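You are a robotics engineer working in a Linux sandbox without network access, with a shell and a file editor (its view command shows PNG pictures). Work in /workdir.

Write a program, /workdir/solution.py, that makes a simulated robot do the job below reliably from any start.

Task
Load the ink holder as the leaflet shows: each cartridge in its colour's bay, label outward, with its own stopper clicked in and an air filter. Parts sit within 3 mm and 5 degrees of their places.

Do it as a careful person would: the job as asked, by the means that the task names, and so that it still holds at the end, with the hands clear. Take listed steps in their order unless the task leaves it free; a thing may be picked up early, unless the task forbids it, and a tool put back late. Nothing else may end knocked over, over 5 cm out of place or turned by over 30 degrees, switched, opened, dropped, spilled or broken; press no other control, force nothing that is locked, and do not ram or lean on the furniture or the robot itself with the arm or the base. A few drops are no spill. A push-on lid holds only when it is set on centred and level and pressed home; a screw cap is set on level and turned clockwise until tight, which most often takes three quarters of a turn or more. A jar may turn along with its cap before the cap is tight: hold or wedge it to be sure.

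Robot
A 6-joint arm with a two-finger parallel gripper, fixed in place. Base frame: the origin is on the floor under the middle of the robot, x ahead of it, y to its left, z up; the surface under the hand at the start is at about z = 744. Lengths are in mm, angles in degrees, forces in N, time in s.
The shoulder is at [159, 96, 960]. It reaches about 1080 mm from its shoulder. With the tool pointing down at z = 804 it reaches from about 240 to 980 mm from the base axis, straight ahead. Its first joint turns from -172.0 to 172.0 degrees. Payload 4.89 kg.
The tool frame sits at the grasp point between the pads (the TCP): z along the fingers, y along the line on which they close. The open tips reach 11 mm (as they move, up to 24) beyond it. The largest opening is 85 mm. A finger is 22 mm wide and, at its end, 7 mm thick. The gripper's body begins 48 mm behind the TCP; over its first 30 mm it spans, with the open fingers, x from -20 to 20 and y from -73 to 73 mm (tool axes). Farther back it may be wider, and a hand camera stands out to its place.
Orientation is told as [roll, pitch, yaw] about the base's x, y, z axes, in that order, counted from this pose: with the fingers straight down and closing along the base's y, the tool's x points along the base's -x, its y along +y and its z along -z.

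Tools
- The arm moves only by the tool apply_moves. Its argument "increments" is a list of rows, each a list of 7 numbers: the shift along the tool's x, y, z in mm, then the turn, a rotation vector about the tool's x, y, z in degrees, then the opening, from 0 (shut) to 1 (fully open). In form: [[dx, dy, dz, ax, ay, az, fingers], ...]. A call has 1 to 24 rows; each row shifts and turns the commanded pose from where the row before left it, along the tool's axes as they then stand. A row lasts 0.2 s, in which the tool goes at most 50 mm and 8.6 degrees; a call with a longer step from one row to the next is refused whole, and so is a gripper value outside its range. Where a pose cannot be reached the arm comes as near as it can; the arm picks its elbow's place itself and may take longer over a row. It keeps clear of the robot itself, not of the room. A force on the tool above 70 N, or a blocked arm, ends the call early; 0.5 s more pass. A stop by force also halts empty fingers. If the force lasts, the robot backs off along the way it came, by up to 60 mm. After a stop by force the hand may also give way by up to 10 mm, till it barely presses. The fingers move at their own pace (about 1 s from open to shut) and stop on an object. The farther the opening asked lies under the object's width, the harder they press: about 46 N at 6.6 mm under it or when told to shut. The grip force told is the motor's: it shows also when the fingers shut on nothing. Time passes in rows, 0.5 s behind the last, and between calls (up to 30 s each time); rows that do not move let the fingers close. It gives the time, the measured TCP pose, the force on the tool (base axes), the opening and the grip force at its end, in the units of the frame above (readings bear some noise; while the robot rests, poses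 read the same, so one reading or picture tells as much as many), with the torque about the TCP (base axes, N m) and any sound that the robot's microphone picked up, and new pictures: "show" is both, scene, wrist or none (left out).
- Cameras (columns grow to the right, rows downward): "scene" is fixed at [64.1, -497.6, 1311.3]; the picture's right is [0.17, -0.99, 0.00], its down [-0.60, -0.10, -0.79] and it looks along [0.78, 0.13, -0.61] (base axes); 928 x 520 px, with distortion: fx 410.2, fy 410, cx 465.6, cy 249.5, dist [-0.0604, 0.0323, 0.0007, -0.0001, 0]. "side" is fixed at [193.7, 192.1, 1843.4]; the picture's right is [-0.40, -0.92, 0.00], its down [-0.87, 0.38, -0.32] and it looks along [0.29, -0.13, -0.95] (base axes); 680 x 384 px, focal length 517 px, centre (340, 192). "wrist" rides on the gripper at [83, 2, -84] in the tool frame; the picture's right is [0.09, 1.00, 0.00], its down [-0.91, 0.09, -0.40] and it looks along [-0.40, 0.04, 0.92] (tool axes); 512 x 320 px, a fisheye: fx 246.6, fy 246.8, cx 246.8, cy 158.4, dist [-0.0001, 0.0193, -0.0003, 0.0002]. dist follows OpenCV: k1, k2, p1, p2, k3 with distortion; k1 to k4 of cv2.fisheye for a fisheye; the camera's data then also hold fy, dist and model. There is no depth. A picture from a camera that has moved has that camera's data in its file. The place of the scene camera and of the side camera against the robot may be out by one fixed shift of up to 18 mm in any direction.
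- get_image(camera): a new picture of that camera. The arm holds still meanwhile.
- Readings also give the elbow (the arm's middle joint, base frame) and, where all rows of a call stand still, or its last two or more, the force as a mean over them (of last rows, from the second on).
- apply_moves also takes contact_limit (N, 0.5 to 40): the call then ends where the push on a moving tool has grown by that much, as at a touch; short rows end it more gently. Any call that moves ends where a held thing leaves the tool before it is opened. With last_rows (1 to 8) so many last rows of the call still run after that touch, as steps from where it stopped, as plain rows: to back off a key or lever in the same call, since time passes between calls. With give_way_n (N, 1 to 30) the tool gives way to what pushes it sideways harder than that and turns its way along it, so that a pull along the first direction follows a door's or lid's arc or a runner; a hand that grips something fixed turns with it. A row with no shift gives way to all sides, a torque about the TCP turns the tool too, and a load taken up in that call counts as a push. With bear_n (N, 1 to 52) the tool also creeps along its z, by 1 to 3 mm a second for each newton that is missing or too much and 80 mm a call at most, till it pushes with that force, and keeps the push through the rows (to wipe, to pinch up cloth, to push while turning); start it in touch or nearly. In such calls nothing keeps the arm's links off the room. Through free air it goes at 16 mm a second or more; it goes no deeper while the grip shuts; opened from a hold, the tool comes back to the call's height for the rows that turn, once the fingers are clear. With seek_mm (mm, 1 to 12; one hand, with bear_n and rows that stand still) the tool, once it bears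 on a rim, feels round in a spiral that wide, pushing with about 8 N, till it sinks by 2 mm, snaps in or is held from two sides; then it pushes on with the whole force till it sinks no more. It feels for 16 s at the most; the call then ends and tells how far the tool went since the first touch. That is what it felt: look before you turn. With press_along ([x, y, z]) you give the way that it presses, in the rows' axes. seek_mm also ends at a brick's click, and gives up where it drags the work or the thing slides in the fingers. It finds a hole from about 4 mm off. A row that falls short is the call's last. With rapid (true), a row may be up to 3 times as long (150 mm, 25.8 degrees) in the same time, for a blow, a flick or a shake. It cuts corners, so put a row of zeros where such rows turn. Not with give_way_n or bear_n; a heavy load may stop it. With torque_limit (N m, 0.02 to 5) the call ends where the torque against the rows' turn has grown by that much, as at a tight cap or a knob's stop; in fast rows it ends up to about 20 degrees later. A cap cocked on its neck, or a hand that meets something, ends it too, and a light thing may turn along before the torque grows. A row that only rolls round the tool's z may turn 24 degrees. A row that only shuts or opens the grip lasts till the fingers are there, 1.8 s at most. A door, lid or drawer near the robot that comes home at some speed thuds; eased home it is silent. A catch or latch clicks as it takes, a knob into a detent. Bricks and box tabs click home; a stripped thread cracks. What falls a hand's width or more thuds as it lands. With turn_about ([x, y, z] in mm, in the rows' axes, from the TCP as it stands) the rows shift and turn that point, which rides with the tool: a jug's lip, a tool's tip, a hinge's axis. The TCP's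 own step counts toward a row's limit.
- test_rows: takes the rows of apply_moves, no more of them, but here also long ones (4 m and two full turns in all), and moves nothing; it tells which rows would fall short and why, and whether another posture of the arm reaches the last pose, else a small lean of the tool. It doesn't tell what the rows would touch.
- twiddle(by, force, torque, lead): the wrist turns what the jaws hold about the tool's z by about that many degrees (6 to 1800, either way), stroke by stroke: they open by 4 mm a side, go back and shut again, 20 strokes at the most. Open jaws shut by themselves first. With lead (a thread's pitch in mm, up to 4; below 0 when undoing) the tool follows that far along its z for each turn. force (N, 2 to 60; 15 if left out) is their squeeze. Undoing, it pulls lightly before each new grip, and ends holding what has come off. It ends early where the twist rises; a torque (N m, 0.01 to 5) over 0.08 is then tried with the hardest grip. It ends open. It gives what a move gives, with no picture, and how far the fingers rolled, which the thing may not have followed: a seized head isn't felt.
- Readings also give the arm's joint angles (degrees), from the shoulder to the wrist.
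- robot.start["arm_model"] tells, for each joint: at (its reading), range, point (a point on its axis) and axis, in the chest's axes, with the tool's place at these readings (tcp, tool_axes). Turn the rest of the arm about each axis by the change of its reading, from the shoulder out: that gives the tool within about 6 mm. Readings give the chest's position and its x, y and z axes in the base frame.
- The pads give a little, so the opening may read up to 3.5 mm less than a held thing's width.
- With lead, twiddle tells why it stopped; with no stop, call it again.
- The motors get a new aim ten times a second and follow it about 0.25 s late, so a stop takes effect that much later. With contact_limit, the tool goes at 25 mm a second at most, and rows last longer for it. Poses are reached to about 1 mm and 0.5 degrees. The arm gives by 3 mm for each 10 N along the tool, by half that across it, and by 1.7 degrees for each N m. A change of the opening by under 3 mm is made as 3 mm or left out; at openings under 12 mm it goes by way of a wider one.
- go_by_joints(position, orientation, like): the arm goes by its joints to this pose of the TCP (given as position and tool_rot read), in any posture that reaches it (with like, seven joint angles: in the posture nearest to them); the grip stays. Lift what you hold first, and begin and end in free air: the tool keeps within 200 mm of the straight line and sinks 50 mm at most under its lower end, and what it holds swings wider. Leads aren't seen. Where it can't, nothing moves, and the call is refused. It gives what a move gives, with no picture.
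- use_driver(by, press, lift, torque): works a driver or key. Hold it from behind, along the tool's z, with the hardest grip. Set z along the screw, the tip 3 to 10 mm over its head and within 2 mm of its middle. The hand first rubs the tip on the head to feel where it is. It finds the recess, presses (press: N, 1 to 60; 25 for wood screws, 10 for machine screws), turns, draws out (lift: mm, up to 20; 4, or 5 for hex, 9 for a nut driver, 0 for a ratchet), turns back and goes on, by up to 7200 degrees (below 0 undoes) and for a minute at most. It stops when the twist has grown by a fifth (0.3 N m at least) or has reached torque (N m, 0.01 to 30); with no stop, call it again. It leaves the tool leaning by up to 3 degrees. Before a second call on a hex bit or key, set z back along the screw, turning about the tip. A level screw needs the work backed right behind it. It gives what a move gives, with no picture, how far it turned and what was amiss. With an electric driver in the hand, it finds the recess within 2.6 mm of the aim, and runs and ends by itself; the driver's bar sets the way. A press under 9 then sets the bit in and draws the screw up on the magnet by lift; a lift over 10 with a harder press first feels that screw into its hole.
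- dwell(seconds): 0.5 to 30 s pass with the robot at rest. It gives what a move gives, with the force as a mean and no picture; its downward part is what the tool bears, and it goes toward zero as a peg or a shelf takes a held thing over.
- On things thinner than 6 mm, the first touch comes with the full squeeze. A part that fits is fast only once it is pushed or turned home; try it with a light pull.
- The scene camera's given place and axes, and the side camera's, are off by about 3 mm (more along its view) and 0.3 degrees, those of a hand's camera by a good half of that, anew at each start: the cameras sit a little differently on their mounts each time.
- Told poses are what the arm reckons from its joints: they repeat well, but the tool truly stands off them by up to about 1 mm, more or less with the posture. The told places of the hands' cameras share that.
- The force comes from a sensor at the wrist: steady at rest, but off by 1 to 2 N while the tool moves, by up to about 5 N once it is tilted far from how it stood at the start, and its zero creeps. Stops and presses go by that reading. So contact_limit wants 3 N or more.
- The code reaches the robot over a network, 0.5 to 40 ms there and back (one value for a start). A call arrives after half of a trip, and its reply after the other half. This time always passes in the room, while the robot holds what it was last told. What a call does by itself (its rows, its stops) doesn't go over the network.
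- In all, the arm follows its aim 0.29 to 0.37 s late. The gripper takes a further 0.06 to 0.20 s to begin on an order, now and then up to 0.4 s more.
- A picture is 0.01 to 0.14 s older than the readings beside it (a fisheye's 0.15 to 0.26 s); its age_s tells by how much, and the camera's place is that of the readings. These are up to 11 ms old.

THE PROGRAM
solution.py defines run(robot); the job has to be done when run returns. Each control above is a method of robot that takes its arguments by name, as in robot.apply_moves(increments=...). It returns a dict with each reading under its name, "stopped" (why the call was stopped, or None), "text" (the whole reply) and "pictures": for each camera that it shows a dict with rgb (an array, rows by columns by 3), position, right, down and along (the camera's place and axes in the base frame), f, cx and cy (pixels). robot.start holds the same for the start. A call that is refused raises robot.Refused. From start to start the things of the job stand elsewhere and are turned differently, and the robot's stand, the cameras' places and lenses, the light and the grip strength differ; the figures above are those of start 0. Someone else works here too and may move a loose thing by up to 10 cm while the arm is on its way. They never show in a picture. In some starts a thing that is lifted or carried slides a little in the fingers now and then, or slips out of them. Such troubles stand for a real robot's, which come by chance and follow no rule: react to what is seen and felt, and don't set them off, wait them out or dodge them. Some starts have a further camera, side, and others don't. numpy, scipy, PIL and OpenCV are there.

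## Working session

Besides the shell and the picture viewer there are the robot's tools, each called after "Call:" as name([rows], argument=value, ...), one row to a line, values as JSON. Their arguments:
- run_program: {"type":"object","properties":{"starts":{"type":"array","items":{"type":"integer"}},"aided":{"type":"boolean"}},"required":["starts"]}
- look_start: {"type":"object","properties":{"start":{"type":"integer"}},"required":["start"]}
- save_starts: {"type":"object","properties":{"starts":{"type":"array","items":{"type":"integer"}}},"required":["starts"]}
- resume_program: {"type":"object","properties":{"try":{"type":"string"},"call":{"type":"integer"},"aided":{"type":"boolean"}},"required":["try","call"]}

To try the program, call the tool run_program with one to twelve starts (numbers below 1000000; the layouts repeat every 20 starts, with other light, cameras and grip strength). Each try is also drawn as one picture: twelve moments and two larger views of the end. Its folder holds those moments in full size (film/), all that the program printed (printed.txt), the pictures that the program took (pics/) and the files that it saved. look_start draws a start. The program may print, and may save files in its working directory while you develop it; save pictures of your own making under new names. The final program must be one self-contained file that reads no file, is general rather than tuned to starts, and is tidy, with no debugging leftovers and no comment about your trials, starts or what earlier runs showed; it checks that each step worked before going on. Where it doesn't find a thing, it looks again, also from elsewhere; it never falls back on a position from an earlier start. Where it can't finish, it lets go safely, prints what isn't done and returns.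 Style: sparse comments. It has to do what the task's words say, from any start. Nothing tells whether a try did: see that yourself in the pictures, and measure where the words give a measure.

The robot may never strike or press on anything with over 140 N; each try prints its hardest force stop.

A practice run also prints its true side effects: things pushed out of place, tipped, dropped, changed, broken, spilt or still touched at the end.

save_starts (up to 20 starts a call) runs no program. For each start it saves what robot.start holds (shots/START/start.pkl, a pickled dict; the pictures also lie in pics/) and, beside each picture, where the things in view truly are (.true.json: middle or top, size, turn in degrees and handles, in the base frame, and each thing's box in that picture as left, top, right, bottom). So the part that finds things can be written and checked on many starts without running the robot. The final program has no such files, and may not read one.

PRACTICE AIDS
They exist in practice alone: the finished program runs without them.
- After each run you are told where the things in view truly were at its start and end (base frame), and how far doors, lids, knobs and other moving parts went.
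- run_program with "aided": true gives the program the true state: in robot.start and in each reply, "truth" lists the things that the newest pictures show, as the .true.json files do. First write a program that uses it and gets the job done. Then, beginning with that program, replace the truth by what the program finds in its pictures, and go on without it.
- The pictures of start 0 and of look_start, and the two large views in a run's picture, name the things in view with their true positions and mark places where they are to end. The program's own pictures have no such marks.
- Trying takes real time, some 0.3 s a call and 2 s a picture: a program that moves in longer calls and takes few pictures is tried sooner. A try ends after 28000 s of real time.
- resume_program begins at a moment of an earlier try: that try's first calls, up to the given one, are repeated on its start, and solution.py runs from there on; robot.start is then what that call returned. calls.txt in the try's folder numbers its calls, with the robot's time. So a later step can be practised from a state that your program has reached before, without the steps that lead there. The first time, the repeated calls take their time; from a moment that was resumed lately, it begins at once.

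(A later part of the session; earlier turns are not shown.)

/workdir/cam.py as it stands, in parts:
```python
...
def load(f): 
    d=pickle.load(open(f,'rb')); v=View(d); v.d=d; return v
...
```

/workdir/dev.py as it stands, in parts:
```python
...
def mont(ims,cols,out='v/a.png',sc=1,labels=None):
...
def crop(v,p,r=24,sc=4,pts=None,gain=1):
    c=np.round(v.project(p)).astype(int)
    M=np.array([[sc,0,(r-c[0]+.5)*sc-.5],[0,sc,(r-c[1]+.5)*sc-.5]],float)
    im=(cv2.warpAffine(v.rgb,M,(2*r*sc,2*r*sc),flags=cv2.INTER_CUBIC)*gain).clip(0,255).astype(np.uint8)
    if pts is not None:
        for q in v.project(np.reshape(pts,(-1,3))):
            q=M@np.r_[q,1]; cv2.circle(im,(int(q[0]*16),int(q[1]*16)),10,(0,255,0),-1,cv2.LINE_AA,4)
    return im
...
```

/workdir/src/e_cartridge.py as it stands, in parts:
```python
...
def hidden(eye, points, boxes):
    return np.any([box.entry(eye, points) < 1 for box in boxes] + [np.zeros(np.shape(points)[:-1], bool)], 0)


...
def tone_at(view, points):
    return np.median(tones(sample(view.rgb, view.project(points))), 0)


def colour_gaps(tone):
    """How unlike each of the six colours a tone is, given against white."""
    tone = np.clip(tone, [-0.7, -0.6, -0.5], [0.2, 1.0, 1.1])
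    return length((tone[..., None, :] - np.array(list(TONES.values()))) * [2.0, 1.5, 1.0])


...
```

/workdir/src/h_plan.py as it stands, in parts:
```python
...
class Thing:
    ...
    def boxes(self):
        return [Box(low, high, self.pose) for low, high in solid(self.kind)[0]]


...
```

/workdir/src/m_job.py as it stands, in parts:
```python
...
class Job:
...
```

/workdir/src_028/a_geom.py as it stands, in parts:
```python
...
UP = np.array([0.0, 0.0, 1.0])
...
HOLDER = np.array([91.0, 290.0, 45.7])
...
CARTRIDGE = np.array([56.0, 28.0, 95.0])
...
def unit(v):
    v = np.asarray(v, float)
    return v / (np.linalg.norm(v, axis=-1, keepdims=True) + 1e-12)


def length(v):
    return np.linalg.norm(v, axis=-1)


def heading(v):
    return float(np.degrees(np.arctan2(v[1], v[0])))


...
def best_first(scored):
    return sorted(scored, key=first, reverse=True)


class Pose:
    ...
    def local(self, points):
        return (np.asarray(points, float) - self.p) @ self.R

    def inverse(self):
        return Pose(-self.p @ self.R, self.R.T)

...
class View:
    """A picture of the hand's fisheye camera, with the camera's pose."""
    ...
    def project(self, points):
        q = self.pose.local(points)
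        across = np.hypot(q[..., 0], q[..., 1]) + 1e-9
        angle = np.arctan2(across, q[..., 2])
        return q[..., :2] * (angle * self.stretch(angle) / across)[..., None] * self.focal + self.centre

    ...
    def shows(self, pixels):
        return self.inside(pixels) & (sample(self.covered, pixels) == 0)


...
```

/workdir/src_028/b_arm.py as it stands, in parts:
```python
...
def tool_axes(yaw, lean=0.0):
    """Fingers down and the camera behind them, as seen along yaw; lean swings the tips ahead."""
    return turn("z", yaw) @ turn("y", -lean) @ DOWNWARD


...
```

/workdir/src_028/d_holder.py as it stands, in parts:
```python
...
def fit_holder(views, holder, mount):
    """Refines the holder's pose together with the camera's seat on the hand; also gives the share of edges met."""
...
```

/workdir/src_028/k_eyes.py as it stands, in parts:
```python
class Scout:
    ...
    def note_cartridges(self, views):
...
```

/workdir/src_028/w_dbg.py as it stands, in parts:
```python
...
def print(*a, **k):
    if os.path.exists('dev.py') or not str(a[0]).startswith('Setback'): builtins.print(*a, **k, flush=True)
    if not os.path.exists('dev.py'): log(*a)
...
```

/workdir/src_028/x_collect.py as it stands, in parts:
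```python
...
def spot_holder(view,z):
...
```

Call:
run_program(starts=[400,417,402,407,410,411,413,415,416,408,414,419])

```text
start 400: the program ran to its end; ended at 2002 s after 938 calls; force stops 0; side effects: none; picture: runs/029_start400/film.png
truly, at the start (base frame, mm): black ink cartridge middle [398.0, -54.0, 792.0], turned -179.0 degrees; air filter middle [590.0, -17.0, 772.0], turned -105.0 degrees; cyan ink cartridge middle [553.0, 124.0, 792.0], turned 72.0 degrees; air filter middle [367.0, -329.0, 760.0], turned -72.0 degrees; magenta ink cartridge middle [605.0, 357.0, 792.0], turned 160.0 degrees; air filter middle [345.0, -273.0, 760.0], turned -126.0 degrees; yellow ink cartridge middle [704.0, 160.0, 792.0], turned -150.0 degrees; air filter middle [643.0, -577.0, 760.0], turned 111.0 degrees; orange ink cartridge middle [502.0, 260.0, 792.0], turned -115.0 degrees; air filter middle [432.0, -208.0, 760.0], turned -125.0 degrees; grey ink cartridge middle [568.0, 283.0, 792.0], turned -11.0 degrees; air filter middle [727.0, -166.0, 754.0], turned -73.0 degrees; black stopper middle [456.0, -105.0, 752.0], turned 102.0 degrees; cyan stopper middle [418.0, -383.0, 752.0], turned -139.0 degrees; magenta stopper middle [686.0, -232.0, 752.0], turned 10.0 degrees; yellow stopper middle [487.0, -23.0, 752.0], turned -61.0 degrees
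truly, at the end (base frame, mm): black ink cartridge middle [561.0, -209.0, 804.0], turned -94.0 degrees; air filter middle [588.0, -22.0, 854.0], turned 59.0 degrees; cyan ink cartridge middle [573.0, -22.0, 804.0], turned -93.0 degrees; air filter middle [580.0, -116.0, 854.0], turned -71.0 degrees; magenta ink cartridge middle [570.0, -69.0, 804.0], turned -94.0 degrees; air filter middle [584.0, -70.0, 854.0], turned -125.0 degrees; yellow ink cartridge middle [566.0, -115.0, 804.0], turned -93.0 degrees; air filter middle [576.0, -210.0, 854.0], turned 113.0 degrees; orange ink cartridge middle [563.0, -162.0, 804.0], turned -94.0 degrees; air filter middle [590.0, 25.0, 854.0], turned -125.0 degrees; grey ink cartridge middle [576.0, 26.0, 804.0], turned -93.0 degrees; air filter middle [578.0, -163.0, 854.0], turned -141.0 degrees; black stopper middle [561.0, 26.0, 853.0], turned 130.0 degrees; cyan stopper middle [558.0, -21.0, 853.0], turned 144.0 degrees; magenta stopper middle [555.0, -68.0, 853.0], turned -161.0 degrees; yellow stopper middle [552.0, -114.0, 853.0], turned -144.0 degrees
Setback: the fingers met something.
Setback: there is no room to grip a filter.
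Setback: it slipped out of the fingers.
The holder is loaded.

start 417: the program ran to its end; ended at 1650 s after 756 calls; force stops 0; side effects: none; picture: runs/029_start417/film.png
truly, at the start (base frame, mm): black ink cartridge middle [628.0, 390.0, 782.0], turned -143.0 degrees; air filter middle [388.0, -204.0, 750.0], turned -164.0 degrees; cyan ink cartridge middle [689.0, 187.0, 782.0], turned -116.0 degrees; air filter middle [656.0, 110.0, 750.0], turned -140.0 degrees; magenta ink cartridge middle [361.0, 273.0, 782.0], turned 176.0 degrees; air filter middle [568.0, -366.0, 750.0], turned 22.0 degrees; yellow ink cartridge middle [425.0, 208.0, 782.0], turned 5.0 degrees; air filter middle [389.0, -306.0, 750.0], turned -32.0 degrees; orange ink cartridge middle [568.0, 275.0, 782.0], turned -19.0 degrees; air filter middle [695.0, -277.0, 750.0], turned 23.0 degrees; grey ink cartridge middle [590.0, 544.0, 782.0], turned -101.0 degrees; air filter middle [522.0, -375.0, 750.0], turned -92.0 degrees; black stopper middle [732.0, 9.0, 742.0], turned 78.0 degrees; cyan stopper middle [720.0, -162.0, 742.0], turned 120.0 degrees; magenta stopper middle [410.0, -123.0, 742.0], turned 25.0 degrees; yellow stopper middle [431.0, 22.0, 742.0], turned 161.0 degrees
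truly, at the end (base frame, mm): black ink cartridge middle [580.0, 174.0, 794.0], turned -92.0 degrees; air filter middle [592.0, 126.0, 844.0], turned -164.0 degrees; cyan ink cartridge middle [578.0, 126.0, 794.0], turned -92.0 degrees; air filter middle [595.0, 173.0, 844.0], turned 55.0 degrees; magenta ink cartridge middle [577.0, 79.0, 794.0], turned -92.0 degrees; air filter middle [590.0, 32.0, 844.0], turned 22.0 degrees; yellow ink cartridge middle [575.0, 33.0, 794.0], turned -93.0 degrees; air filter middle [585.0, -63.0, 844.0], turned -32.0 degrees; orange ink cartridge middle [573.0, -15.0, 794.0], turned -92.0 degrees; air filter middle [591.0, 78.0, 844.0], turned 23.0 degrees; grey ink cartridge middle [571.0, -62.0, 794.0], turned -92.0 degrees; air filter middle [587.0, -16.0, 844.0], turned -92.0 degrees; black stopper middle [566.0, 174.0, 844.0], turned -174.0 degrees; cyan stopper middle [563.0, 126.0, 844.0], turned 142.0 degrees; magenta stopper middle [562.0, 80.0, 844.0], turned 158.0 degrees; yellow stopper middle [560.0, 33.0, 844.0], turned 143.0 degrees
The holder is loaded.

start 402: the program ran to its end; ended at 1383 s after 686 calls; force stops 0; side effects: none; picture: runs/029_start402/film.png
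truly, at the start (base frame, mm): black ink cartridge middle [539.0, 270.0, 786.0], turned 20.0 degrees; air filter middle [699.0, -191.0, 754.0], turned -147.0 degrees; cyan ink cartridge middle [649.0, 359.0, 786.0], turned 69.0 degrees; air filter middle [720.0, -239.0, 748.0], turned -55.0 degrees; magenta ink cartridge middle [530.0, 195.0, 786.0], turned -175.0 degrees; air filter middle [741.0, -375.0, 754.0], turned 167.0 degrees; yellow ink cartridge middle [491.0, 405.0, 786.0], turned -174.0 degrees; air filter middle [551.0, -161.0, 754.0], turned -63.0 degrees; orange ink cartridge middle [732.0, 230.0, 786.0], turned 1.0 degrees; air filter middle [768.0, -202.0, 754.0], turned 101.0 degrees; grey ink cartridge middle [619.0, 234.0, 786.0], turned -164.0 degrees; air filter middle [703.0, -116.0, 754.0], turned 154.0 degrees; black stopper middle [477.0, -59.0, 746.0], turned -172.0 degrees; cyan stopper middle [440.0, 13.0, 746.0], turned 16.0 degrees; magenta stopper middle [504.0, -170.0, 746.0], turned 70.0 degrees; yellow stopper middle [724.0, -298.0, 746.0], turned -149.0 degrees
truly, at the end (base frame, mm): black ink cartridge middle [629.0, 91.0, 798.0], turned -92.0 degrees; air filter middle [640.0, -3.0, 848.0], turned -147.0 degrees; cyan ink cartridge middle [627.0, 45.0, 798.0], turned -92.0 degrees; air filter middle [636.0, -97.0, 848.0], turned -137.0 degrees; magenta ink cartridge middle [625.0, -2.0, 798.0], turned -92.0 degrees; air filter middle [635.0, -144.0, 848.0], turned 167.0 degrees; yellow ink cartridge middle [624.0, -50.0, 798.0], turned -92.0 degrees; air filter middle [641.0, 44.0, 848.0], turned -63.0 degrees; orange ink cartridge middle [622.0, -97.0, 798.0], turned -92.0 degrees; air filter middle [638.0, -51.0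, 848.0], turned 101.0 degrees; grey ink cartridge middle [620.0, -144.0, 798.0], turned -92.0 degrees; air filter middle [643.0, 91.0, 848.0], turned 155.0 degrees; black stopper middle [614.0, 92.0, 848.0], turned -153.0 degrees; cyan stopper middle [612.0, 45.0, 848.0], turned 177.0 degrees; magenta stopper middle [611.0, -1.0, 848.0], turned 142.0 degrees; yellow stopper middle [609.0, -49.0, 848.0], turned 170.0 degrees
The holder is loaded.

start 407: the program ran to its end; ended at 1760 s after 831 calls; force stops 0; side effects: none; picture: runs/029_start407/film.png
truly, at the start (base frame, mm): black ink cartridge middle [858.0, 13.0, 789.0], turned -154.0 degrees; air filter middle [536.0, -280.0, 757.0], turned 163.0 degrees; cyan ink cartridge middle [665.0, 257.0, 789.0], turned -83.0 degrees; air filter middle [832.0, -172.0, 757.0], turned -154.0 degrees; magenta ink cartridge middle [601.0, 358.0, 789.0], turned -108.0 degrees; air filter middle [533.0, -394.0, 757.0], turned 87.0 degrees; yellow ink cartridge middle [486.0, 174.0, 789.0], turned 16.0 degrees; air filter middle [682.0, -237.0, 757.0], turned 116.0 degrees; orange ink cartridge middle [790.0, 239.0, 789.0], turned -49.0 degrees; air filter middle [599.0, -186.0, 757.0], turned -88.0 degrees; grey ink cartridge middle [801.0, 360.0, 789.0], turned 59.0 degrees; air filter middle [800.0, -40.0, 754.0], turned 135.0 degrees; black stopper middle [590.0, -384.0, 749.0], turned 10.0 degrees; cyan stopper middle [779.0, -54.0, 749.0], turned 140.0 degrees; magenta stopper middle [798.0, -389.0, 749.0], turned 122.0 degrees; yellow stopper middle [858.0, -63.0, 749.0], turned 85.0 degrees
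truly, at the end (base frame, mm): black ink cartridge middle [684.0, 106.0, 801.0], turned -87.0 degrees; air filter middle [706.0, -34.0, 852.0], turned 163.0 degrees; cyan ink cartridge middle [687.0, 60.0, 801.0], turned -86.0 degrees; air filter middle [703.0, 14.0, 852.0], turned -154.0 degrees; magenta ink cartridge middle [689.0, 13.0, 801.0], turned -86.0 degrees; air filter middle [709.0, -81.0, 852.0], turned 87.0 degrees; yellow ink cartridge middle [692.0, -35.0, 801.0], turned -87.0 degrees; air filter middle [698.0, 107.0, 851.0], turned -169.0 degrees; orange ink cartridge middle [694.0, -82.0, 801.0], turned -87.0 degrees; air filter middle [712.0, -128.0, 852.0], turned -94.0 degrees; grey ink cartridge middle [698.0, -128.0, 801.0], turned -87.0 degrees; air filter middle [701.0, 60.0, 852.0], turned -96.0 degrees; black stopper middle [669.0, 106.0, 851.0], turned 157.0 degrees; cyan stopper middle [672.0, 59.0, 851.0], turned 9.0 degrees; magenta stopper middle [675.0, 12.0, 851.0], turned 51.0 degrees; yellow stopper middle [677.0, -36.0, 851.0], turned 170.0 degrees
Setback: it slipped out of the fingers.
Setback: the fingers did not close on it as planned.
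Setback: it slipped out of the fingers.
The holder is loaded.

start 410: the program ran to its end; ended at 1490 s after 744 calls; force stops 0; side effects: none; picture: runs/029_start410/film.png
truly, at the start (base frame, mm): black ink cartridge middle [460.0, 434.0, 783.0], turned 48.0 degrees; air filter middle [814.0, 134.0, 751.0], turned 38.0 degrees; cyan ink cartridge middle [743.0, 309.0, 783.0], turned -126.0 degrees; air filter middle [445.0, 25.0, 751.0], turned -10.0 degrees; magenta ink cartridge middle [681.0, 420.0, 783.0], turned -34.0 degrees; air filter middle [503.0, -13.0, 751.0], turned -55.0 degrees; yellow ink cartridge middle [607.0, 452.0, 783.0], turned 26.0 degrees; air filter middle [780.0, -18.0, 751.0], turned 59.0 degrees; orange ink cartridge middle [512.0, 324.0, 783.0], turned 116.0 degrees; air filter middle [568.0, -68.0, 751.0], turned -136.0 degrees; grey ink cartridge middle [583.0, 376.0, 783.0], turned -17.0 degrees; air filter middle [751.0, -323.0, 751.0], turned 0.0 degrees; black stopper middle [535.0, -268.0, 743.0], turned -25.0 degrees; cyan stopper middle [592.0, 120.0, 743.0], turned -105.0 degrees; magenta stopper middle [556.0, 6.0, 743.0], turned -20.0 degrees; yellow stopper middle [631.0, -265.0, 746.0], turned 175.0 degrees
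truly, at the end (base frame, mm): black ink cartridge middle [645.0, 222.0, 795.0], turned -85.0 degrees; air filter middle [663.0, 177.0, 845.0], turned 38.0 degrees; cyan ink cartridge middle [648.0, 176.0, 795.0], turned -85.0 degrees; air filter middle [676.0, 36.0, 845.0], turned -10.0 degrees; magenta ink cartridge middle [652.0, 129.0, 795.0], turned -85.0 degrees; air filter middle [667.0, 130.0, 845.0], turned -55.0 degrees; yellow ink cartridge middle [657.0, 82.0, 795.0], turned -85.0 degrees; air filter middle [659.0, 223.0, 845.0], turned 59.0 degrees; orange ink cartridge middle [661.0, 35.0, 795.0], turned -85.0 degrees; air filter middle [671.0, 83.0, 845.0], turned -136.0 degrees; grey ink cartridge middle [664.0, -11.0, 795.0], turned -85.0 degrees; air filter middle [679.0, -10.0, 845.0], turned 0.0 degrees; black stopper middle [631.0, 221.0, 845.0], turned -175.0 degrees; cyan stopper middle [634.0, 175.0, 845.0], turned -131.0 degrees; magenta stopper middle [638.0, 128.0, 845.0], turned 164.0 degrees; yellow stopper middle [642.0, 81.0, 845.0], turned -121.0 degrees
The holder is loaded.

start 411: the program ran to its end; ended at 3361 s after 1455 calls; force stops 0; side effects: none; picture: runs/029_start411/film.png
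truly, at the start (base frame, mm): black ink cartridge middle [520.0, -10.0, 778.0], turned 176.0 degrees; air filter middle [629.0, -124.0, 746.0], turned -161.0 degrees; cyan ink cartridge middle [917.0, 319.0, 778.0], turned 6.0 degrees; air filter middle [819.0, -459.0, 746.0], turned -131.0 degrees; magenta ink cartridge middle [726.0, 271.0, 778.0], turned -16.0 degrees; air filter middle [768.0, -239.0, 740.0], turned -9.0 degrees; yellow ink cartridge middle [820.0, 177.0, 778.0], turned -179.0 degrees; air filter middle [580.0, -533.0, 746.0], turned -94.0 degrees; orange ink cartridge middle [823.0, 31.0, 778.0], turned 80.0 degrees; air filter middle [489.0, -219.0, 746.0], turned 121.0 degrees; grey ink cartridge middle [606.0, 194.0, 778.0], turned -93.0 degrees; air filter middle [771.0, -310.0, 746.0], turned -138.0 degrees; black stopper middle [551.0, -469.0, 738.0], turned 3.0 degrees; cyan stopper middle [775.0, -562.0, 738.0], turned -99.0 degrees; magenta stopper middle [863.0, -235.0, 740.0], turned 65.0 degrees; yellow stopper middle [819.0, -144.0, 738.0], turned 88.0 degrees
truly, at the end (base frame, mm): black ink cartridge middle [733.0, -19.0, 790.0], turned -97.0 degrees; air filter middle [742.0, -68.0, 840.0], turned -161.0 degrees; cyan ink cartridge middle [728.0, -66.0, 790.0], turned -97.0 degrees; air filter middle [731.0, -161.0, 840.0], turned -131.0 degrees; magenta ink cartridge middle [722.0, -113.0, 790.0], turned -97.0 degrees; air filter middle [720.0, -255.0, 840.0], turned 109.0 degrees; yellow ink cartridge middle [716.0, -160.0, 790.0], turned -97.0 degrees; air filter middle [725.0, -207.0, 840.0], turned -94.0 degrees; orange ink cartridge middle [710.0, -206.0, 790.0], turned -97.0 degrees; air filter middle [736.0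, -115.0, 840.0], turned 121.0 degrees; grey ink cartridge middle [706.0, -253.0, 790.0], turned -97.0 degrees; air filter middle [747.0, -21.0, 840.0], turned -139.0 degrees; black stopper middle [718.0, -17.0, 839.0], turned 136.0 degrees; cyan stopper middle [713.0, -64.0, 839.0], turned 130.0 degrees; magenta stopper middle [863.0, -235.0, 740.0], turned 65.0 degrees; yellow stopper middle [702.0, -158.0, 839.0], turned -17.0 degrees
Setback: the fingers met something.
Setback: the fingers met something.
Setback: there is no room to grip a stopper.
Setback: the fingers did not close on it as planned.
Setback: the fingers met something.
Setback: the fingers met something.
Setback: the fingers met something.
Setback: the fingers met something.
Setback: the fingers met something.
Setback: the fingers met something.
Setback: the fingers met something.
Setback: the fingers met something.
Setback: the fingers met something.
Setback: the fingers met something.
Setback: the fingers met something.
Setback: the fingers met something.
Setback: the fingers met something.
Setback: the fingers met something.
Setback: the fingers met something.
Setback: the fingers met something.
Setback: the fingers met something.
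Setback: the fingers met something.
Setback: the fingers met something.
Setback: the fingers met something.
Setback: the fingers met something.
Setback: the fingers met something.
Setback: the fingers met something.
Setback: the fingers met something.
Not done: stopper for magenta.

start 413: the program ran to its end; ended at 2208 s after 1026 calls; force stops 0; side effects: none; picture: runs/029_start413/film.png
truly, at the start (base frame, mm): black ink cartridge middle [690.0, 394.0, 780.0], turned -31.0 degrees; air filter middle [689.0, 10.0, 748.0], turned 63.0 degrees; cyan ink cartridge middle [529.0, 279.0, 780.0], turned -11.0 degrees; air filter middle [766.0, 20.0, 760.0], turned -160.0 degrees; magenta ink cartridge middle [626.0, 286.0, 780.0], turned -88.0 degrees; air filter middle [606.0, -217.0, 748.0], turned 102.0 degrees; yellow ink cartridge middle [566.0, 158.0, 780.0], turned 38.0 degrees; air filter middle [607.0, -125.0, 748.0], turned 4.0 degrees; orange ink cartridge middle [803.0, 441.0, 780.0], turned -175.0 degrees; air filter middle [655.0, -207.0, 748.0], turned -179.0 degrees; grey ink cartridge middle [818.0, 280.0, 780.0], turned 19.0 degrees; air filter middle [655.0, 48.0, 748.0], turned -1.0 degrees; black stopper middle [904.0, -88.0, 740.0], turned 81.0 degrees; cyan stopper middle [673.0, 100.0, 740.0], turned 144.0 degrees; magenta stopper middle [596.0, 24.0, 740.0], turned 123.0 degrees; yellow stopper middle [680.0, -69.0, 740.0], turned -113.0 degrees
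truly, at the end (base frame, mm): black ink cartridge middle [744.0, 202.0, 792.0], turned -86.0 degrees; air filter middle [758.0, 202.0, 842.0], turned 63.0 degrees; cyan ink cartridge middle [746.0, 155.0, 792.0], turned -86.0 degrees; air filter middle [765.0, 109.0, 842.0], turned -60.0 degrees; magenta ink cartridge middle [750.0, 108.0, 792.0], turned -86.0 degrees; air filter middle [769.0, 61.0, 842.0], turned 87.0 degrees; yellow ink cartridge middle [754.0, 61.0, 792.0], turned -86.0 degrees; air filter middle [772.0, 14.0, 842.0], turned -3.0 degrees; orange ink cartridge middle [757.0, 14.0, 792.0], turned -86.0 degrees; air filter middle [761.0, 155.0, 842.0], turned -179.0 degrees; grey ink cartridge middle [759.0, -33.0, 792.0], turned -86.0 degrees; air filter middle [774.0, -33.0, 842.0], turned -79.0 degrees; black stopper middle [729.0, 201.0, 841.0], turned 138.0 degrees; cyan stopper middle [732.0, 154.0, 841.0], turned 154.0 degrees; magenta stopper middle [736.0, 107.0, 841.0], turned 149.0 degrees; yellow stopper middle [739.0, 60.0, 841.0], turned 151.0 degrees
Setback: the cartridge did not reach its bay's floor.
Setback: the arm stopped: stopped in row 11: the held thing left the tool; the commanded pose is now the measured one.
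Setback: it slipped out of the fingers.
Setback: it slipped out of the fingers.
Setback: it slipped out of the fingers.
The holder is loaded.

start 415: the program ran to its end; ended at 1971 s after 950 calls; force stops 0; side effects: none; picture: runs/029_start415/film.png
truly, at the start (base frame, mm): black ink cartridge middle [605.0, 293.0, 778.0], turned 51.0 degrees; air filter middle [792.0, -44.0, 740.0], turned -28.0 degrees; cyan ink cartridge middle [856.0, 185.0, 778.0], turned -28.0 degrees; air filter middle [573.0, -140.0, 746.0], turned -82.0 degrees; magenta ink cartridge middle [520.0, -29.0, 778.0], turned -158.0 degrees; air filter middle [638.0, -204.0, 746.0], turned -121.0 degrees; yellow ink cartridge middle [608.0, 161.0, 778.0], turned -110.0 degrees; air filter middle [803.0, -215.0, 746.0], turned -165.0 degrees; orange ink cartridge middle [600.0, -62.0, 778.0], turned 9.0 degrees; air filter middle [632.0, -145.0, 746.0], turned 150.0 degrees; grey ink cartridge middle [839.0, 297.0, 778.0], turned 30.0 degrees; air filter middle [556.0, -237.0, 746.0], turned -1.0 degrees; cyan stopper middle [669.0, 45.0, 738.0], turned -152.0 degrees; magenta stopper middle [818.0, -413.0, 738.0], turned 166.0 degrees; yellow stopper middle [687.0, -237.0, 738.0], turned -89.0 degrees; orange stopper middle [528.0, -385.0, 738.0], turned 31.0 degrees
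truly, at the end (base frame, mm): black ink cartridge middle [735.0, 76.0, 790.0], turned -95.0 degrees; air filter middle [730.0, -159.0, 840.0], turned 111.0 degrees; cyan ink cartridge middle [731.0, 30.0, 790.0], turned -95.0 degrees; air filter middle [745.0, 28.0, 840.0], turned -82.0 degrees; magenta ink cartridge middle [727.0, -17.0, 790.0], turned -95.0 degrees; air filter middle [738.0, -65.0, 840.0], turned -121.0 degrees; yellow ink cartridge middle [723.0, -64.0, 790.0], turned -95.0 degrees; air filter middle [742.0, -19.0, 840.0], turned -165.0 degrees; orange ink cartridge middle [719.0, -111.0, 790.0], turned -95.0 degrees; air filter middle [750.0, 75.0, 840.0], turned 149.0 degrees; grey ink cartridge middle [715.0, -158.0, 790.0], turned -95.0 degrees; air filter middle [734.0, -113.0, 840.0], turned 0.0 degrees; black stopper middle [720.0, 78.0, 839.0], turned 78.0 degrees; cyan stopper middle [717.0, 31.0, 839.0], turned 132.0 degrees; magenta stopper middle [713.0, -16.0, 839.0], turned 140.0 degrees; yellow stopper middle [709.0, -63.0, 839.0], turned 152.0 degrees
The holder is loaded.

start 416: the program ran to its end; ended at 1958 s after 921 calls; force stops 0; side effects: none; picture: runs/029_start416/film.png
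truly, at the start (base frame, mm): black ink cartridge middle [485.0, 318.0, 781.0], turned -58.0 degrees; air filter middle [623.0, -459.0, 749.0], turned 121.0 degrees; cyan ink cartridge middle [667.0, 385.0, 781.0], turned -180.0 degrees; air filter middle [407.0, -351.0, 743.0], turned -86.0 degrees; magenta ink cartridge middle [474.0, 114.0, 781.0], turned -146.0 degrees; air filter middle [705.0, -204.0, 749.0], turned 178.0 degrees; yellow ink cartridge middle [654.0, 205.0, 781.0], turned 175.0 degrees; air filter middle [382.0, -397.0, 749.0], turned 153.0 degrees; orange ink cartridge middle [461.0, 246.0, 781.0], turned 91.0 degrees; air filter middle [458.0, -52.0, 749.0], turned 116.0 degrees; grey ink cartridge middle [760.0, 132.0, 781.0], turned 179.0 degrees; air filter middle [713.0, -383.0, 749.0], turned -70.0 degrees; black stopper middle [470.0, -1.0, 741.0], turned -42.0 degrees; cyan stopper middle [537.0, -127.0, 741.0], turned 74.0 degrees; magenta stopper middle [721.0, -299.0, 741.0], turned -5.0 degrees; yellow stopper middle [437.0, -96.0, 741.0], turned -71.0 degrees
truly, at the end (base frame, mm): black ink cartridge middle [626.0, 96.0, 793.0], turned -91.0 degrees; air filter middle [638.0, -45.0, 843.0], turned 120.0 degrees; cyan ink cartridge middle [626.0, 50.0, 793.0], turned -91.0 degrees; air filter middle [636.0, -139.0, 843.0], turned -171.0 degrees; magenta ink cartridge middle [625.0, 3.0, 793.0], turned -91.0 degrees; air filter middle [641.0, 96.0, 843.0], turned 178.0 degrees; yellow ink cartridge middle [623.0, -44.0, 793.0], turned -91.0 degrees; air filter middle [638.0, -92.0, 843.0], turned 153.0 degrees; orange ink cartridge middle [623.0, -91.0, 793.0], turned -91.0 degrees; air filter middle [641.0, 49.0, 843.0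], turned 116.0 degrees; grey ink cartridge middle [622.0, -138.0, 793.0], turned -91.0 degrees; air filter middle [640.0, 2.0, 843.0], turned -70.0 degrees; black stopper middle [612.0, 97.0, 843.0], turned 178.0 degrees; cyan stopper middle [612.0, 50.0, 843.0], turned 130.0 degrees; magenta stopper middle [610.0, 3.0, 843.0], turned 128.0 degrees; yellow stopper middle [609.0, -44.0, 843.0], turned -176.0 degrees
The holder is loaded.

start 408: the program ran to its end; ended at 2009 s after 931 calls; force stops 0; side effects: none; picture: runs/029_start408/film.png
truly, at the start (base frame, mm): black ink cartridge middle [498.0, 73.0, 787.0], turned 76.0 degrees; air filter middle [515.0, -122.0, 755.0], turned 132.0 degrees; cyan ink cartridge middle [795.0, -17.0, 787.0], turned -136.0 degrees; air filter middle [540.0, -485.0, 755.0], turned -10.0 degrees; magenta ink cartridge middle [690.0, 257.0, 787.0], turned -71.0 degrees; air filter middle [830.0, -598.0, 755.0], turned 41.0 degrees; yellow ink cartridge middle [450.0, -82.0, 787.0], turned 3.0 degrees; air filter middle [838.0, -457.0, 755.0], turned -54.0 degrees; orange ink cartridge middle [640.0, 135.0, 787.0], turned -113.0 degrees; air filter middle [489.0, -317.0, 755.0], turned 110.0 degrees; grey ink cartridge middle [525.0, -1.0, 787.0], turned -146.0 degrees; air filter middle [634.0, -365.0, 755.0], turned -40.0 degrees; black stopper middle [613.0, -249.0, 747.0], turned 85.0 degrees; cyan stopper middle [825.0, -343.0, 747.0], turned -12.0 degrees; magenta stopper middle [822.0, -500.0, 747.0], turned -149.0 degrees; yellow stopper middle [707.0, -343.0, 747.0], turned -108.0 degrees
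truly, at the end (base frame, mm): black ink cartridge middle [660.0, -54.0, 799.0], turned -86.0 degrees; air filter middle [678.0, -100.0, 850.0], turned 155.0 degrees; cyan ink cartridge middle [664.0, -101.0, 799.0], turned -85.0 degrees; air filter middle [688.0, -242.0, 849.0], turned -10.0 degrees; magenta ink cartridge middle [667.0, -149.0, 799.0], turned -86.0 degrees; air filter middle [691.0, -287.0, 849.0], turned 55.0 degrees; yellow ink cartridge middle [670.0, -195.0, 799.0], turned -86.0 degrees; air filter middle [684.0, -194.0, 850.0], turned -54.0 degrees; orange ink cartridge middle [673.0, -242.0, 799.0], turned -86.0 degrees; air filter middle [681.0, -148.0, 850.0], turned 111.0 degrees; grey ink cartridge middle [676.0, -288.0, 799.0], turned -86.0 degrees; air filter middle [674.0, -53.0, 850.0], turned 36.0 degrees; black stopper middle [645.0, -55.0, 849.0], turned 177.0 degrees; cyan stopper middle [649.0, -103.0, 849.0], turned 171.0 degrees; magenta stopper middle [653.0, -150.0, 849.0], turned -179.0 degrees; yellow stopper middle [655.0, -196.0, 849.0], turned -60.0 degrees
Setback: the arm stopped: stopped in row 6: the held thing left the tool; the commanded pose is now the measured one.
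Setback: it slipped out of the fingers.
Setback: it slipped out of the fingers.
Setback: it slipped out of the fingers.
The holder is loaded.

start 414: the program ran to its end; ended at 1853 s after 868 calls; force stops 0; side effects: none; picture: runs/029_start414/film.png
truly, at the start (base frame, mm): black ink cartridge middle [670.0, 110.0, 782.0], turned 77.0 degrees; air filter middle [878.0, -386.0, 750.0], turned 133.0 degrees; cyan ink cartridge middle [736.0, 307.0, 782.0], turned -46.0 degrees; air filter middle [669.0, -210.0, 750.0], turned 165.0 degrees; magenta ink cartridge middle [549.0, -116.0, 782.0], turned 12.0 degrees; air filter middle [689.0, -504.0, 750.0], turned -46.0 degrees; yellow ink cartridge middle [720.0, 217.0, 782.0], turned -57.0 degrees; air filter middle [609.0, -236.0, 750.0], turned 103.0 degrees; orange ink cartridge middle [843.0, 90.0, 782.0], turned 173.0 degrees; air filter middle [690.0, -147.0, 750.0], turned -17.0 degrees; grey ink cartridge middle [774.0, 113.0, 782.0], turned -79.0 degrees; air filter middle [827.0, -263.0, 750.0], turned -90.0 degrees; black stopper middle [583.0, -367.0, 742.0], turned 157.0 degrees; cyan stopper middle [705.0, -270.0, 742.0], turned 31.0 degrees; magenta stopper middle [635.0, -531.0, 742.0], turned -99.0 degrees; yellow stopper middle [901.0, -257.0, 742.0], turned 21.0 degrees
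truly, at the end (base frame, mm): black ink cartridge middle [763.0, 9.0, 794.0], turned -92.0 degrees; air filter middle [771.0, -179.0, 844.0], turned 134.0 degrees; cyan ink cartridge middle [761.0, -38.0, 794.0], turned -92.0 degrees; air filter middle [778.0, 8.0, 844.0], turned 165.0 degrees; magenta ink cartridge middle [760.0, -85.0, 794.0], turned -92.0 degrees; air filter middle [769.0, -226.0, 844.0], turned -46.0 degrees; yellow ink cartridge middle [757.0, -132.0, 794.0], turned -92.0 degrees; air filter middle [772.0, -133.0, 844.0], turned 104.0 degrees; orange ink cartridge middle [756.0, -179.0, 794.0], turned -92.0 degrees; air filter middle [776.0, -39.0, 844.0], turned -16.0 degrees; grey ink cartridge middle [754.0, -226.0, 794.0], turned -92.0 degrees; air filter middle [774.0, -86.0, 844.0], turned -90.0 degrees; black stopper middle [748.0, 9.0, 844.0], turned 142.0 degrees; cyan stopper middle [747.0, -37.0, 844.0], turned 104.0 degrees; magenta stopper middle [745.0, -84.0, 844.0], turned -149.0 degrees; yellow stopper middle [743.0, -131.0, 844.0], turned 167.0 degrees
Setback: it slipped out of the fingers.
Setback: it slipped out of the fingers.
Setback: it slipped out of the fingers.
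The holder is loaded.

start 419: the program ran to its end; ended at 1787 s after 829 calls; force stops 0; side effects: none; picture: runs/029_start419/film.png
truly, at the start (base frame, mm): black ink cartridge middle [809.0, 455.0, 789.0], turned -175.0 degrees; air filter middle [692.0, -444.0, 757.0], turned 136.0 degrees; cyan ink cartridge middle [676.0, 383.0, 789.0], turned 101.0 degrees; air filter middle [739.0, -167.0, 757.0], turned -113.0 degrees; magenta ink cartridge middle [812.0, 251.0, 789.0], turned 92.0 degrees; air filter middle [539.0, -52.0, 757.0], turned 80.0 degrees; yellow ink cartridge middle [518.0, 186.0, 789.0], turned 80.0 degrees; air filter middle [436.0, -52.0, 757.0], turned -152.0 degrees; orange ink cartridge middle [657.0, 251.0, 789.0], turned -83.0 degrees; air filter middle [541.0, -97.0, 757.0], turned 20.0 degrees; grey ink cartridge middle [538.0, 305.0, 789.0], turned -180.0 degrees; air filter middle [436.0, -167.0, 757.0], turned -90.0 degrees; black stopper middle [614.0, -164.0, 749.0], turned 3.0 degrees; cyan stopper middle [761.0, -218.0, 749.0], turned 73.0 degrees; magenta stopper middle [587.0, -26.0, 749.0], turned -140.0 degrees; yellow stopper middle [741.0, 48.0, 749.0], turned 66.0 degrees
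truly, at the end (base frame, mm): black ink cartridge middle [670.0, 132.0, 801.0], turned -95.0 degrees; air filter middle [663.0, -103.0, 851.0], turned 135.0 degrees; cyan ink cartridge middle [665.0, 85.0, 801.0], turned -95.0 degrees; air filter middle [684.0, 130.0, 851.0], turned -113.0 degrees; magenta ink cartridge middle [661.0, 38.0, 801.0], turned -95.0 degrees; air filter middle [680.0, 84.0, 851.0], turned 80.0 degrees; yellow ink cartridge middle [657.0, -8.0, 801.0], turned -95.0 degrees; air filter middle [672.0, -10.0, 851.0], turned -152.0 degrees; orange ink cartridge middle [653.0, -56.0, 801.0], turned -95.0 degrees; air filter middle [675.0, 37.0, 851.0], turned 20.0 degrees; grey ink cartridge middle [649.0, -102.0, 801.0], turned -95.0 degrees; air filter middle [668.0, -57.0, 851.0], turned -90.0 degrees; black stopper middle [656.0, 133.0, 851.0], turned -142.0 degrees; cyan stopper middle [651.0, 87.0, 851.0], turned -166.0 degrees; magenta stopper middle [647.0, 39.0, 851.0], turned -92.0 degrees; yellow stopper middle [643.0, -7.0, 851.0], turned 171.0 degrees
Setback: it slipped out of the fingers.
Setback: it slipped out of the fingers.
The holder is loaded.
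```

```bash
cd /workdir
ls runs/029_start400/pics | sort -n | head -8; cat runs/029_start400/pics/$(ls runs/029_start400/pics | sort -n | grep wrist.json | sed -n 2p); echo; cat src/c_edges.py src/d_holder.py; sed -n 60,170p src/a_geom.py
```

```text
000_scene.json
000_scene.png
000_side.json
000_side.png
000_wrist.json
000_wrist.png
002_wrist.json
002_wrist.png
{"position": [478.6, 0.2, 1203.2], "right": [0.0632, 0.9976, -0.0279], "down": [0.8873, -0.0434, 0.4591], "along": [0.4567, -0.0539, -0.888], "f": 271.1, "cx": 262.6, "cy": 160.9, "fy": 271.4, "dist": [-0.0156, 0.0118, -0.0021, 0.0007], "model": "fisheye", "age_s": 0.18}


def outline(corners, spacing=3.0, closed=True, trim=1.5):
    """Points along a polygon's sides, each with a second one a little further on."""
    corners = np.asarray(corners, float)
    pairs = []
    for a, b in zip(corners, np.roll(corners, -1, 0) if closed else corners[1:]):
        along = np.linspace(trim, length(b - a) - trim, max(2, int(length(b - a) / spacing)))
        points = a + along[:, None] * unit(b - a)
        pairs.append(np.stack([points, points + 0.2 * unit(b - a)], 1))
    return np.concatenate(pairs)


def rectangle(middle, size):
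    return np.asarray(middle) + np.array([[-1, -1, 0], [1, -1, 0], [1, 1, 0], [-1, 1, 0]]) * np.r_[size[:2], 0] / 2


def circle(middle, radius, count=20):
    angles = np.linspace(0, 2 * np.pi, count, endpoint=False)[:, None] + [0, 0.03]
    return np.asarray(middle) + radius * np.stack([np.cos(angles), np.sin(angles), 0 * angles], -1)


def find_edges(view, pairs, reach, brighter=0, weakest=4.0):
    """Looks across projected model edges for the picture's edge.

    brighter is 1 where the side to the edge's left is the lighter one, -1 for the other, 0 for either.
    Gives the pixels found, the edges' normals and which of them count.
    """
    pixels = view.project(pairs)
    start, along = pixels[:, 0], unit(pixels[:, 1] - pixels[:, 0])
    normal = along[:, ::-1] * [1, -1]
    steps = np.arange(-reach - 1, reach + 1.01, 0.5)
    line = start[:, None] + steps[:, None] * normal[:, None]
    profile = sum(sample(view.rgb, line + side * along[:, None]) for side in (-1, 0, 1)) / 3
    slope = ndimage.gaussian_filter1d(profile, 1.2, axis=1, order=1, mode="nearest") * 2
    strength = length(slope) / np.sqrt(3) * (np.reshape(brighter, (-1, 1)) * slope.sum(-1) >= 0)
    favoured = strength * np.exp(-0.5 * (steps / reach) ** 2)
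    peaks = (strength[:, 1:-1] >= strength[:, :-2]) & (strength[:, 1:-1] >= strength[:, 2:])
    best = (favoured[:, 1:-1] * peaks).argmax(1) + 1
    rows = np.arange(len(best))
    before, top, after = (strength[rows, best + k] for k in (-1, 0, 1))
    offset = steps[best] + np.clip(0.25 * (before - after) / (before + after - 2 * top - 1e-6), -0.25, 0.25)
    good = peaks[rows, best - 1] & (top > weakest) & view.inside(start)
    return start + offset[:, None] * normal, normal, good


def edge_errors(view, points, found):
    pixels, normal, good = found
    return ((view.project(points) - pixels) * normal).sum(-1)[good]


def robust_fit(errors, start, scale, spread=None, rounds=3):
    """Gauss-Newton steps that discount errors beyond scale; spread ties the values to zero."""
    x = np.array(start, float)
    tie = np.zeros(len(x)) if spread is None else 1 / np.square(spread)
    for _ in range(rounds):
        e = errors(x)
        J = np.stack([(errors(x + d) - e) / 0.01 for d in 0.01 * np.eye(len(x))], 1)
        weighted = J.T / (1 + (e / scale) ** 2)
        x -= np.linalg.solve(weighted @ J + np.diag(tie + 0.01), weighted @ e + tie * x)
    return x


def plan_view(view, image, frame, xs, ys):
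    """The picture as it falls on the frame's x-y plane, and where it is known."""
    pixels = view.project(frame(lattice(xs, ys, [0]).reshape(len(xs), len(ys), 3)))
    return sample(image, pixels), view.shows(pixels)


def spot_holder(view, top):
    """The best match for the holder's top on a level plane: (score, pose of the holder)."""
    def relief(image):
        image = np.log(image + 0.03)
        return cv2.GaussianBlur(image, (0, 0), 1) - 0.7 * cv2.GaussianBlur(image, (0, 0), 7)

    x, y = np.arange(-60, 61, 3.0)[:, None], np.arange(-162, 163, 3.0)[None]
    aside = np.abs(y[..., None] - BAY_Y).min(-1)
    pattern = np.full((x.size, y.size), 0.8, np.float32)
    pattern[(abs(x) < HOLDER[0] / 2) & (abs(y) < HOLDER[1] / 2)] = 0.3
    pattern[(abs(x - BAY_X) < BAY[0] / 2) & (aside < BAY[1] / 2)] = 0.1
    pattern[(abs(x - TAB_X) < TAB[0] / 2) & (aside < TAB[1] / 2)] = 0.7
    xs, ys = np.arange(-360, 360, 3.0), np.arange(-510, 510, 3.0)
    matches = []
    for yaw in range(-45, 46, 2):
        frame = Pose(view.on_plane(view.centre, top), turn("z", yaw))
        image, _ = plan_view(view, view.rgb.max(-1) / 255, frame, xs, ys)
        score = cv2.matchTemplate(relief(image), relief(pattern), cv2.TM_CCOEFF_NORMED)
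        i, j = np.unravel_index(score.argmax(), score.shape)
        middle = frame([xs[i + x.size // 2], ys[j + y.size // 2], -HOLDER[2]])
        matches.append((score[i, j], Pose(middle, frame.R)))
    return max(matches, key=first)


def pad_edges(opening):
    inner, outer, tip = opening / 2 + 0.25, opening / 2 + 6.6, tip_reach(opening)
    one = outline([[11, outer, tip - 7], [11, outer, tip], [11, inner, tip], [-11, inner, tip],
                   [-11, inner, tip - 25]], 2.0, closed=False)
    return np.concatenate([one, one * [1, -1, 1]])


def fit_holder(views, holder, mount):
    """Refines the holder's pose together with the camera's seat on the hand; also gives the share of edges met."""
    rims = np.concatenate([outline(rectangle([BAY_X, y, HOLDER[2]], BAY), 6) for y in BAY_Y])
    tabs = np.concatenate([outline(rectangle([TAB_X, y, HOLDER[2] + 0.45], TAB), 6, closed=False) for y in BAY_Y])
    edges, brighter = np.concatenate([rims, tabs]), np.r_[-np.ones(len(rims)), np.ones(len(tabs))]
    pads = pad_edges(views[0].opening)

    def adopt(x):
        seat = Pose(mount.p + x[4:7], from_rotvec(x[7:]) @ mount.R)
        for view in views:
            view.pose = view.tool @ seat
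        return holder @ Pose(x[:3], from_rotvec(x[3] * UP)), seat

    def errors(x):
        points = adopt(x)[0](edges[:, 0])
        of_holder = [edge_errors(view, points, found) for view, found in zip(views, on_holder)]
        of_pads = [edge_errors(view, view.tool(pads[:, 0]), found) for view, found in zip(views, on_pads)]
        return np.concatenate(of_holder + of_pads)

    x = np.zeros(10)
    for reach in (14, 10, 6, 4, 2, 2):
        placed = adopt(x)[0](edges)
        on_holder = [find_edges(view, placed, reach, brighter, 2.5) for view in views]
        on_holder = [(pixels, normal, good & views[0].shows(pixels)) for pixels, normal, good in on_holder]
        on_pads = [find_edges(view, view.tool(pads), reach, 0, 8) for view in views] if reach < 5 else []
        x = robust_fit(errors, x, reach / 5, np.r_[[99] * 4, np.repeat([5, 0.15], 3) * (1 if reach < 8 else 0.001)])
    return *adopt(x), np.sum(np.abs(errors(x)) < 0.7) / (len(views) * (len(edges) + len(pads)))

def length(v):
    return np.linalg.norm(v, axis=-1)


def heading(v):
    return float(np.degrees(np.arctan2(v[1], v[0])))


def wrap(degrees):
    return (degrees + 180.0) % 360.0 - 180.0


def angle_between(a, b):
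    return float(np.degrees(np.arccos(np.clip(unit(a) @ unit(b), -1, 1))))


def lattice(*axes):
    return np.stack(np.meshgrid(*axes, indexing="ij"), -1).reshape(-1, len(axes)).astype(float)


def first(items):
    return items[0]


def best_first(scored):
    return sorted(scored, key=first, reverse=True)


class Pose:
    def __init__(self, p=(0, 0, 0), R=np.eye(3)):
        self.p, self.R = np.array(p, float), np.array(R, float)

    def __call__(self, points):
        return np.asarray(points, float) @ self.R.T + self.p

    def __matmul__(self, other):
        return Pose(self(other.p), self.R @ other.R)

    def local(self, points):
        return (np.asarray(points, float) - self.p) @ self.R

    def inverse(self):
        return Pose(-self.p @ self.R, self.R.T)

    def shifted(self, by):
        return Pose(self.p + by, self.R)

    def at_height(self, z):
        return Pose([self.p[0], self.p[1], z], self.R)

    def is_near(self, other, distance, degrees):
        return length(self.p - other.p) <= distance and length(to_rotvec(self.R @ other.R.T)) <= degrees


class View:
    """A picture of the hand's fisheye camera, with the camera's pose."""

    def __init__(self, picture, tool, mount, opening):
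        self.rgb = picture["rgb"].astype(np.float32)
        self.tool, self.opening = tool, opening
        self.pose = tool @ mount
        self.focal = np.array([picture["f"], picture["fy"]])
        self.centre = np.array([picture["cx"], picture["cy"]]) - 0.5
        self.dist = picture["dist"]
        self.covered = np.zeros(self.rgb.shape[:2], np.uint8)
        for low, high in finger_boxes(opening):
            self.cover(tool(lattice(*np.linspace(low, high, 3).T)))

    def stretch(self, angle):
        k, square = self.dist, angle * angle
        return 1 + square * (k[0] + square * (k[1] + square * (k[2] + square * k[3])))

    def project(self, points):
        q = self.pose.local(points)
        across = np.hypot(q[..., 0], q[..., 1]) + 1e-9
        angle = np.arctan2(across, q[..., 2])
        return q[..., :2] * (angle * self.stretch(angle) / across)[..., None] * self.focal + self.centre

    def ray(self, pixels):
        m = (np.asarray(pixels, float) - self.centre) / self.focal
        angle = bent = length(m) + 1e-9
        for _ in range(6):
            angle = bent / self.stretch(angle)
        q = np.concatenate([m * (np.sin(angle) / bent)[..., None], np.cos(angle)[..., None]], -1)
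        return q @ self.pose.R.T

    def on_plane(self, pixels, z):
        ray = self.ray(pixels)
        return self.pose.p + ray * ((z - self.pose.p[2]) / np.minimum(ray[..., 2], -0.02))[..., None]

    def inside(self, pixels, margin=3):
        size = np.array(self.rgb.shape[1::-1])
        framed = np.all((pixels > margin) & (pixels < size - 1 - margin), -1)
        return framed & (length((pixels - self.centre) / self.focal) < 1.0)

    def cover(self, points):
        hull = cv2.convexHull(np.round(self.project(points)).astype(np.int32))
        cv2.fillConvexPoly(self.covered, hull, 1)
        cv2.polylines(self.covered, [hull], True, 1, 4)

    def shows(self, pixels):
        return self.inside(pixels) & (sample(self.covered, pixels) == 0)


def sample(image, pixels):
    flat = np.asarray(pixels, np.float32).reshape(-1, 2)
    count = len(flat)
    flat = np.pad(flat, ((0, -count % 512), (0, 0))).reshape(-1, 512, 2)
    out = cv2.remap(image, flat, None, cv2.INTER_LINEAR, borderMode=cv2.BORDER_REPLICATE)
    return out.reshape(-1, *image.shape[2:])[:count].reshape(np.shape(pixels)[:-1] + image.shape[2:])
```

```bash
cd /workdir && export OMP_NUM_THREADS=1 && cat >> dev.py <<'EOF'
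def loadF(run,k0=0,k1=None):
    "views of a final-build run (no V.pkl), in the holder frame"
    import os,json
    files=sorted(glob.glob(f'/workdir/runs/{run}/pics/*_wrist.png'),key=lambda f:int(os.path.basename(f).split('_')[0]))[1:]
    def cam(f):
        j=json.load(open(f[:-3]+'json')); return dict(j,rgb=cv2.imread(f)[:,:,::-1]),Pose(j['position'],Rotation.from_matrix(np.array([j['right'],j['down'],j['along']]).T).as_matrix())
    M=Pose([560,0,1120],tool_axes(0)).inverse()@cam(files[0])[1]
    def view(f,H,mount):
        p,c=cam(f); v=View(p,H.inverse()@c@M.inverse(),mount,85); v.file=f; v.mount=mount; v.H=H; return v
    V=[view(f,Pose(),M) for f in files[:7]]
    H,M2,_=fit_holder(V[1:],spot_holder(V[0],744+HOLDER[2])[1],M)
    return [view(f,H,M2) for f in files[k0:k1]]
EOF
cat > /tmp/c.py <<'EOF'
import sys; sys.path.insert(0,'/workdir')
from dev import *
class FakeRobot: pass
A=loadF('029_start400',0,34); S=A[7:28]
r=FakeRobot(); r.start=pickle.load(open(f'shots/0/start.pkl','rb')); job=Job(r); room=job.room
job.scout.views_of=lambda *a:[]
job.scout.note_cartridges(S); ims=[];L=[]
for t in room.things:
    print(t.colour,t.pose.p,heading(t.pose.R[:,0]),t.tone*10,None if t.tone is None else colour_gaps(t.tone)*10)
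    if t.colour in('black','grey'):
        pose=t.pose; boxes=room.boxes(t); seen=[]
        for view, (x, y) in itertools.product(S, [(1, 0), (0, 1), (0, -1)]):
            out = np.array([x, y, 0]) * (CARTRIDGE / 2 + 0.1)
            row = out + np.outer(np.linspace(-0.3, 0.3, 5), np.array([y, x, 0]) * CARTRIDGE)
            cap, body = pose(row - 7 * UP), pose(np.concatenate([row - z * UP for z in (24, 34, 44)]))
            both, facing = np.r_[cap, body], unit(pose.local(view.pose.p) - out) @ unit(out)
            if facing > 0.2 and view.shows(view.project(both)).all() and not hidden(view.pose.p, both, boxes).any():
                seen.append((facing, tone_at(view, body) - tone_at(view, cap),view,both))
        for f,tone,v,both in best_first(seen)[:6]:
            print('   %.2f'%f,tone*10,'%.0f'%length(v.pose.p-pose.p)); ims.append(crop(v,both.mean(0),26,4,both)); L.append('%s %.2f'%(t.colour,f))
mont(ims,6,labels=L)
EOF
python /tmp/c.py
```

```text
cyan [-22.4  214.13  95.  ] 165.64584727293055 [-2.36 -5.98 -3.78] [12.3   1.36 24.03 18.51 22.58  9.56]
black [-165.8    27.38   95.  ] -85.93290349644055 [-5.72  0.89  1.69] [ 2.58 12.7  16.16 10.81 11.91  7.68]
   0.75 [-6.6   0.89  1.27] 404
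   0.50 [-5.72  1.02  1.73] 300
   0.30 [-2.5   0.77  1.69] 259
   0.26 [-1.98  0.76  1.64] 334
   0.24 [-2.48  0.94  1.73] 246
   0.23 [-2.46  0.81  1.52] 300
yellow [126.44 259.16  95.  ] -56.80036058877165 [-3.14  1.17 18.31] [12.97 17.9  20.77  0.45  8.97 11.82]
grey [-16.59 373.89  95.  ] 82.5106446429393 [-2.83  0.41  0.44] [ 6.8  10.32 15.38 10.67 12.24  1.85]
   0.67 [-3.25  0.13 -0.12] 326
   0.21 [-2.42  0.69  1.  ] 244
magenta [ 15.56 450.01  95.  ] -106.7282558670159 [-2.1   5.2  -0.79] [11.32 17.08  8.53 13.22  9.42  7.8 ]
orange [-81.04 347.59  95.  ] -21.532845207201625 [-4.13  6.58 12.86] [15.56 23.79 16.95  8.1   3.45 15.69]
```

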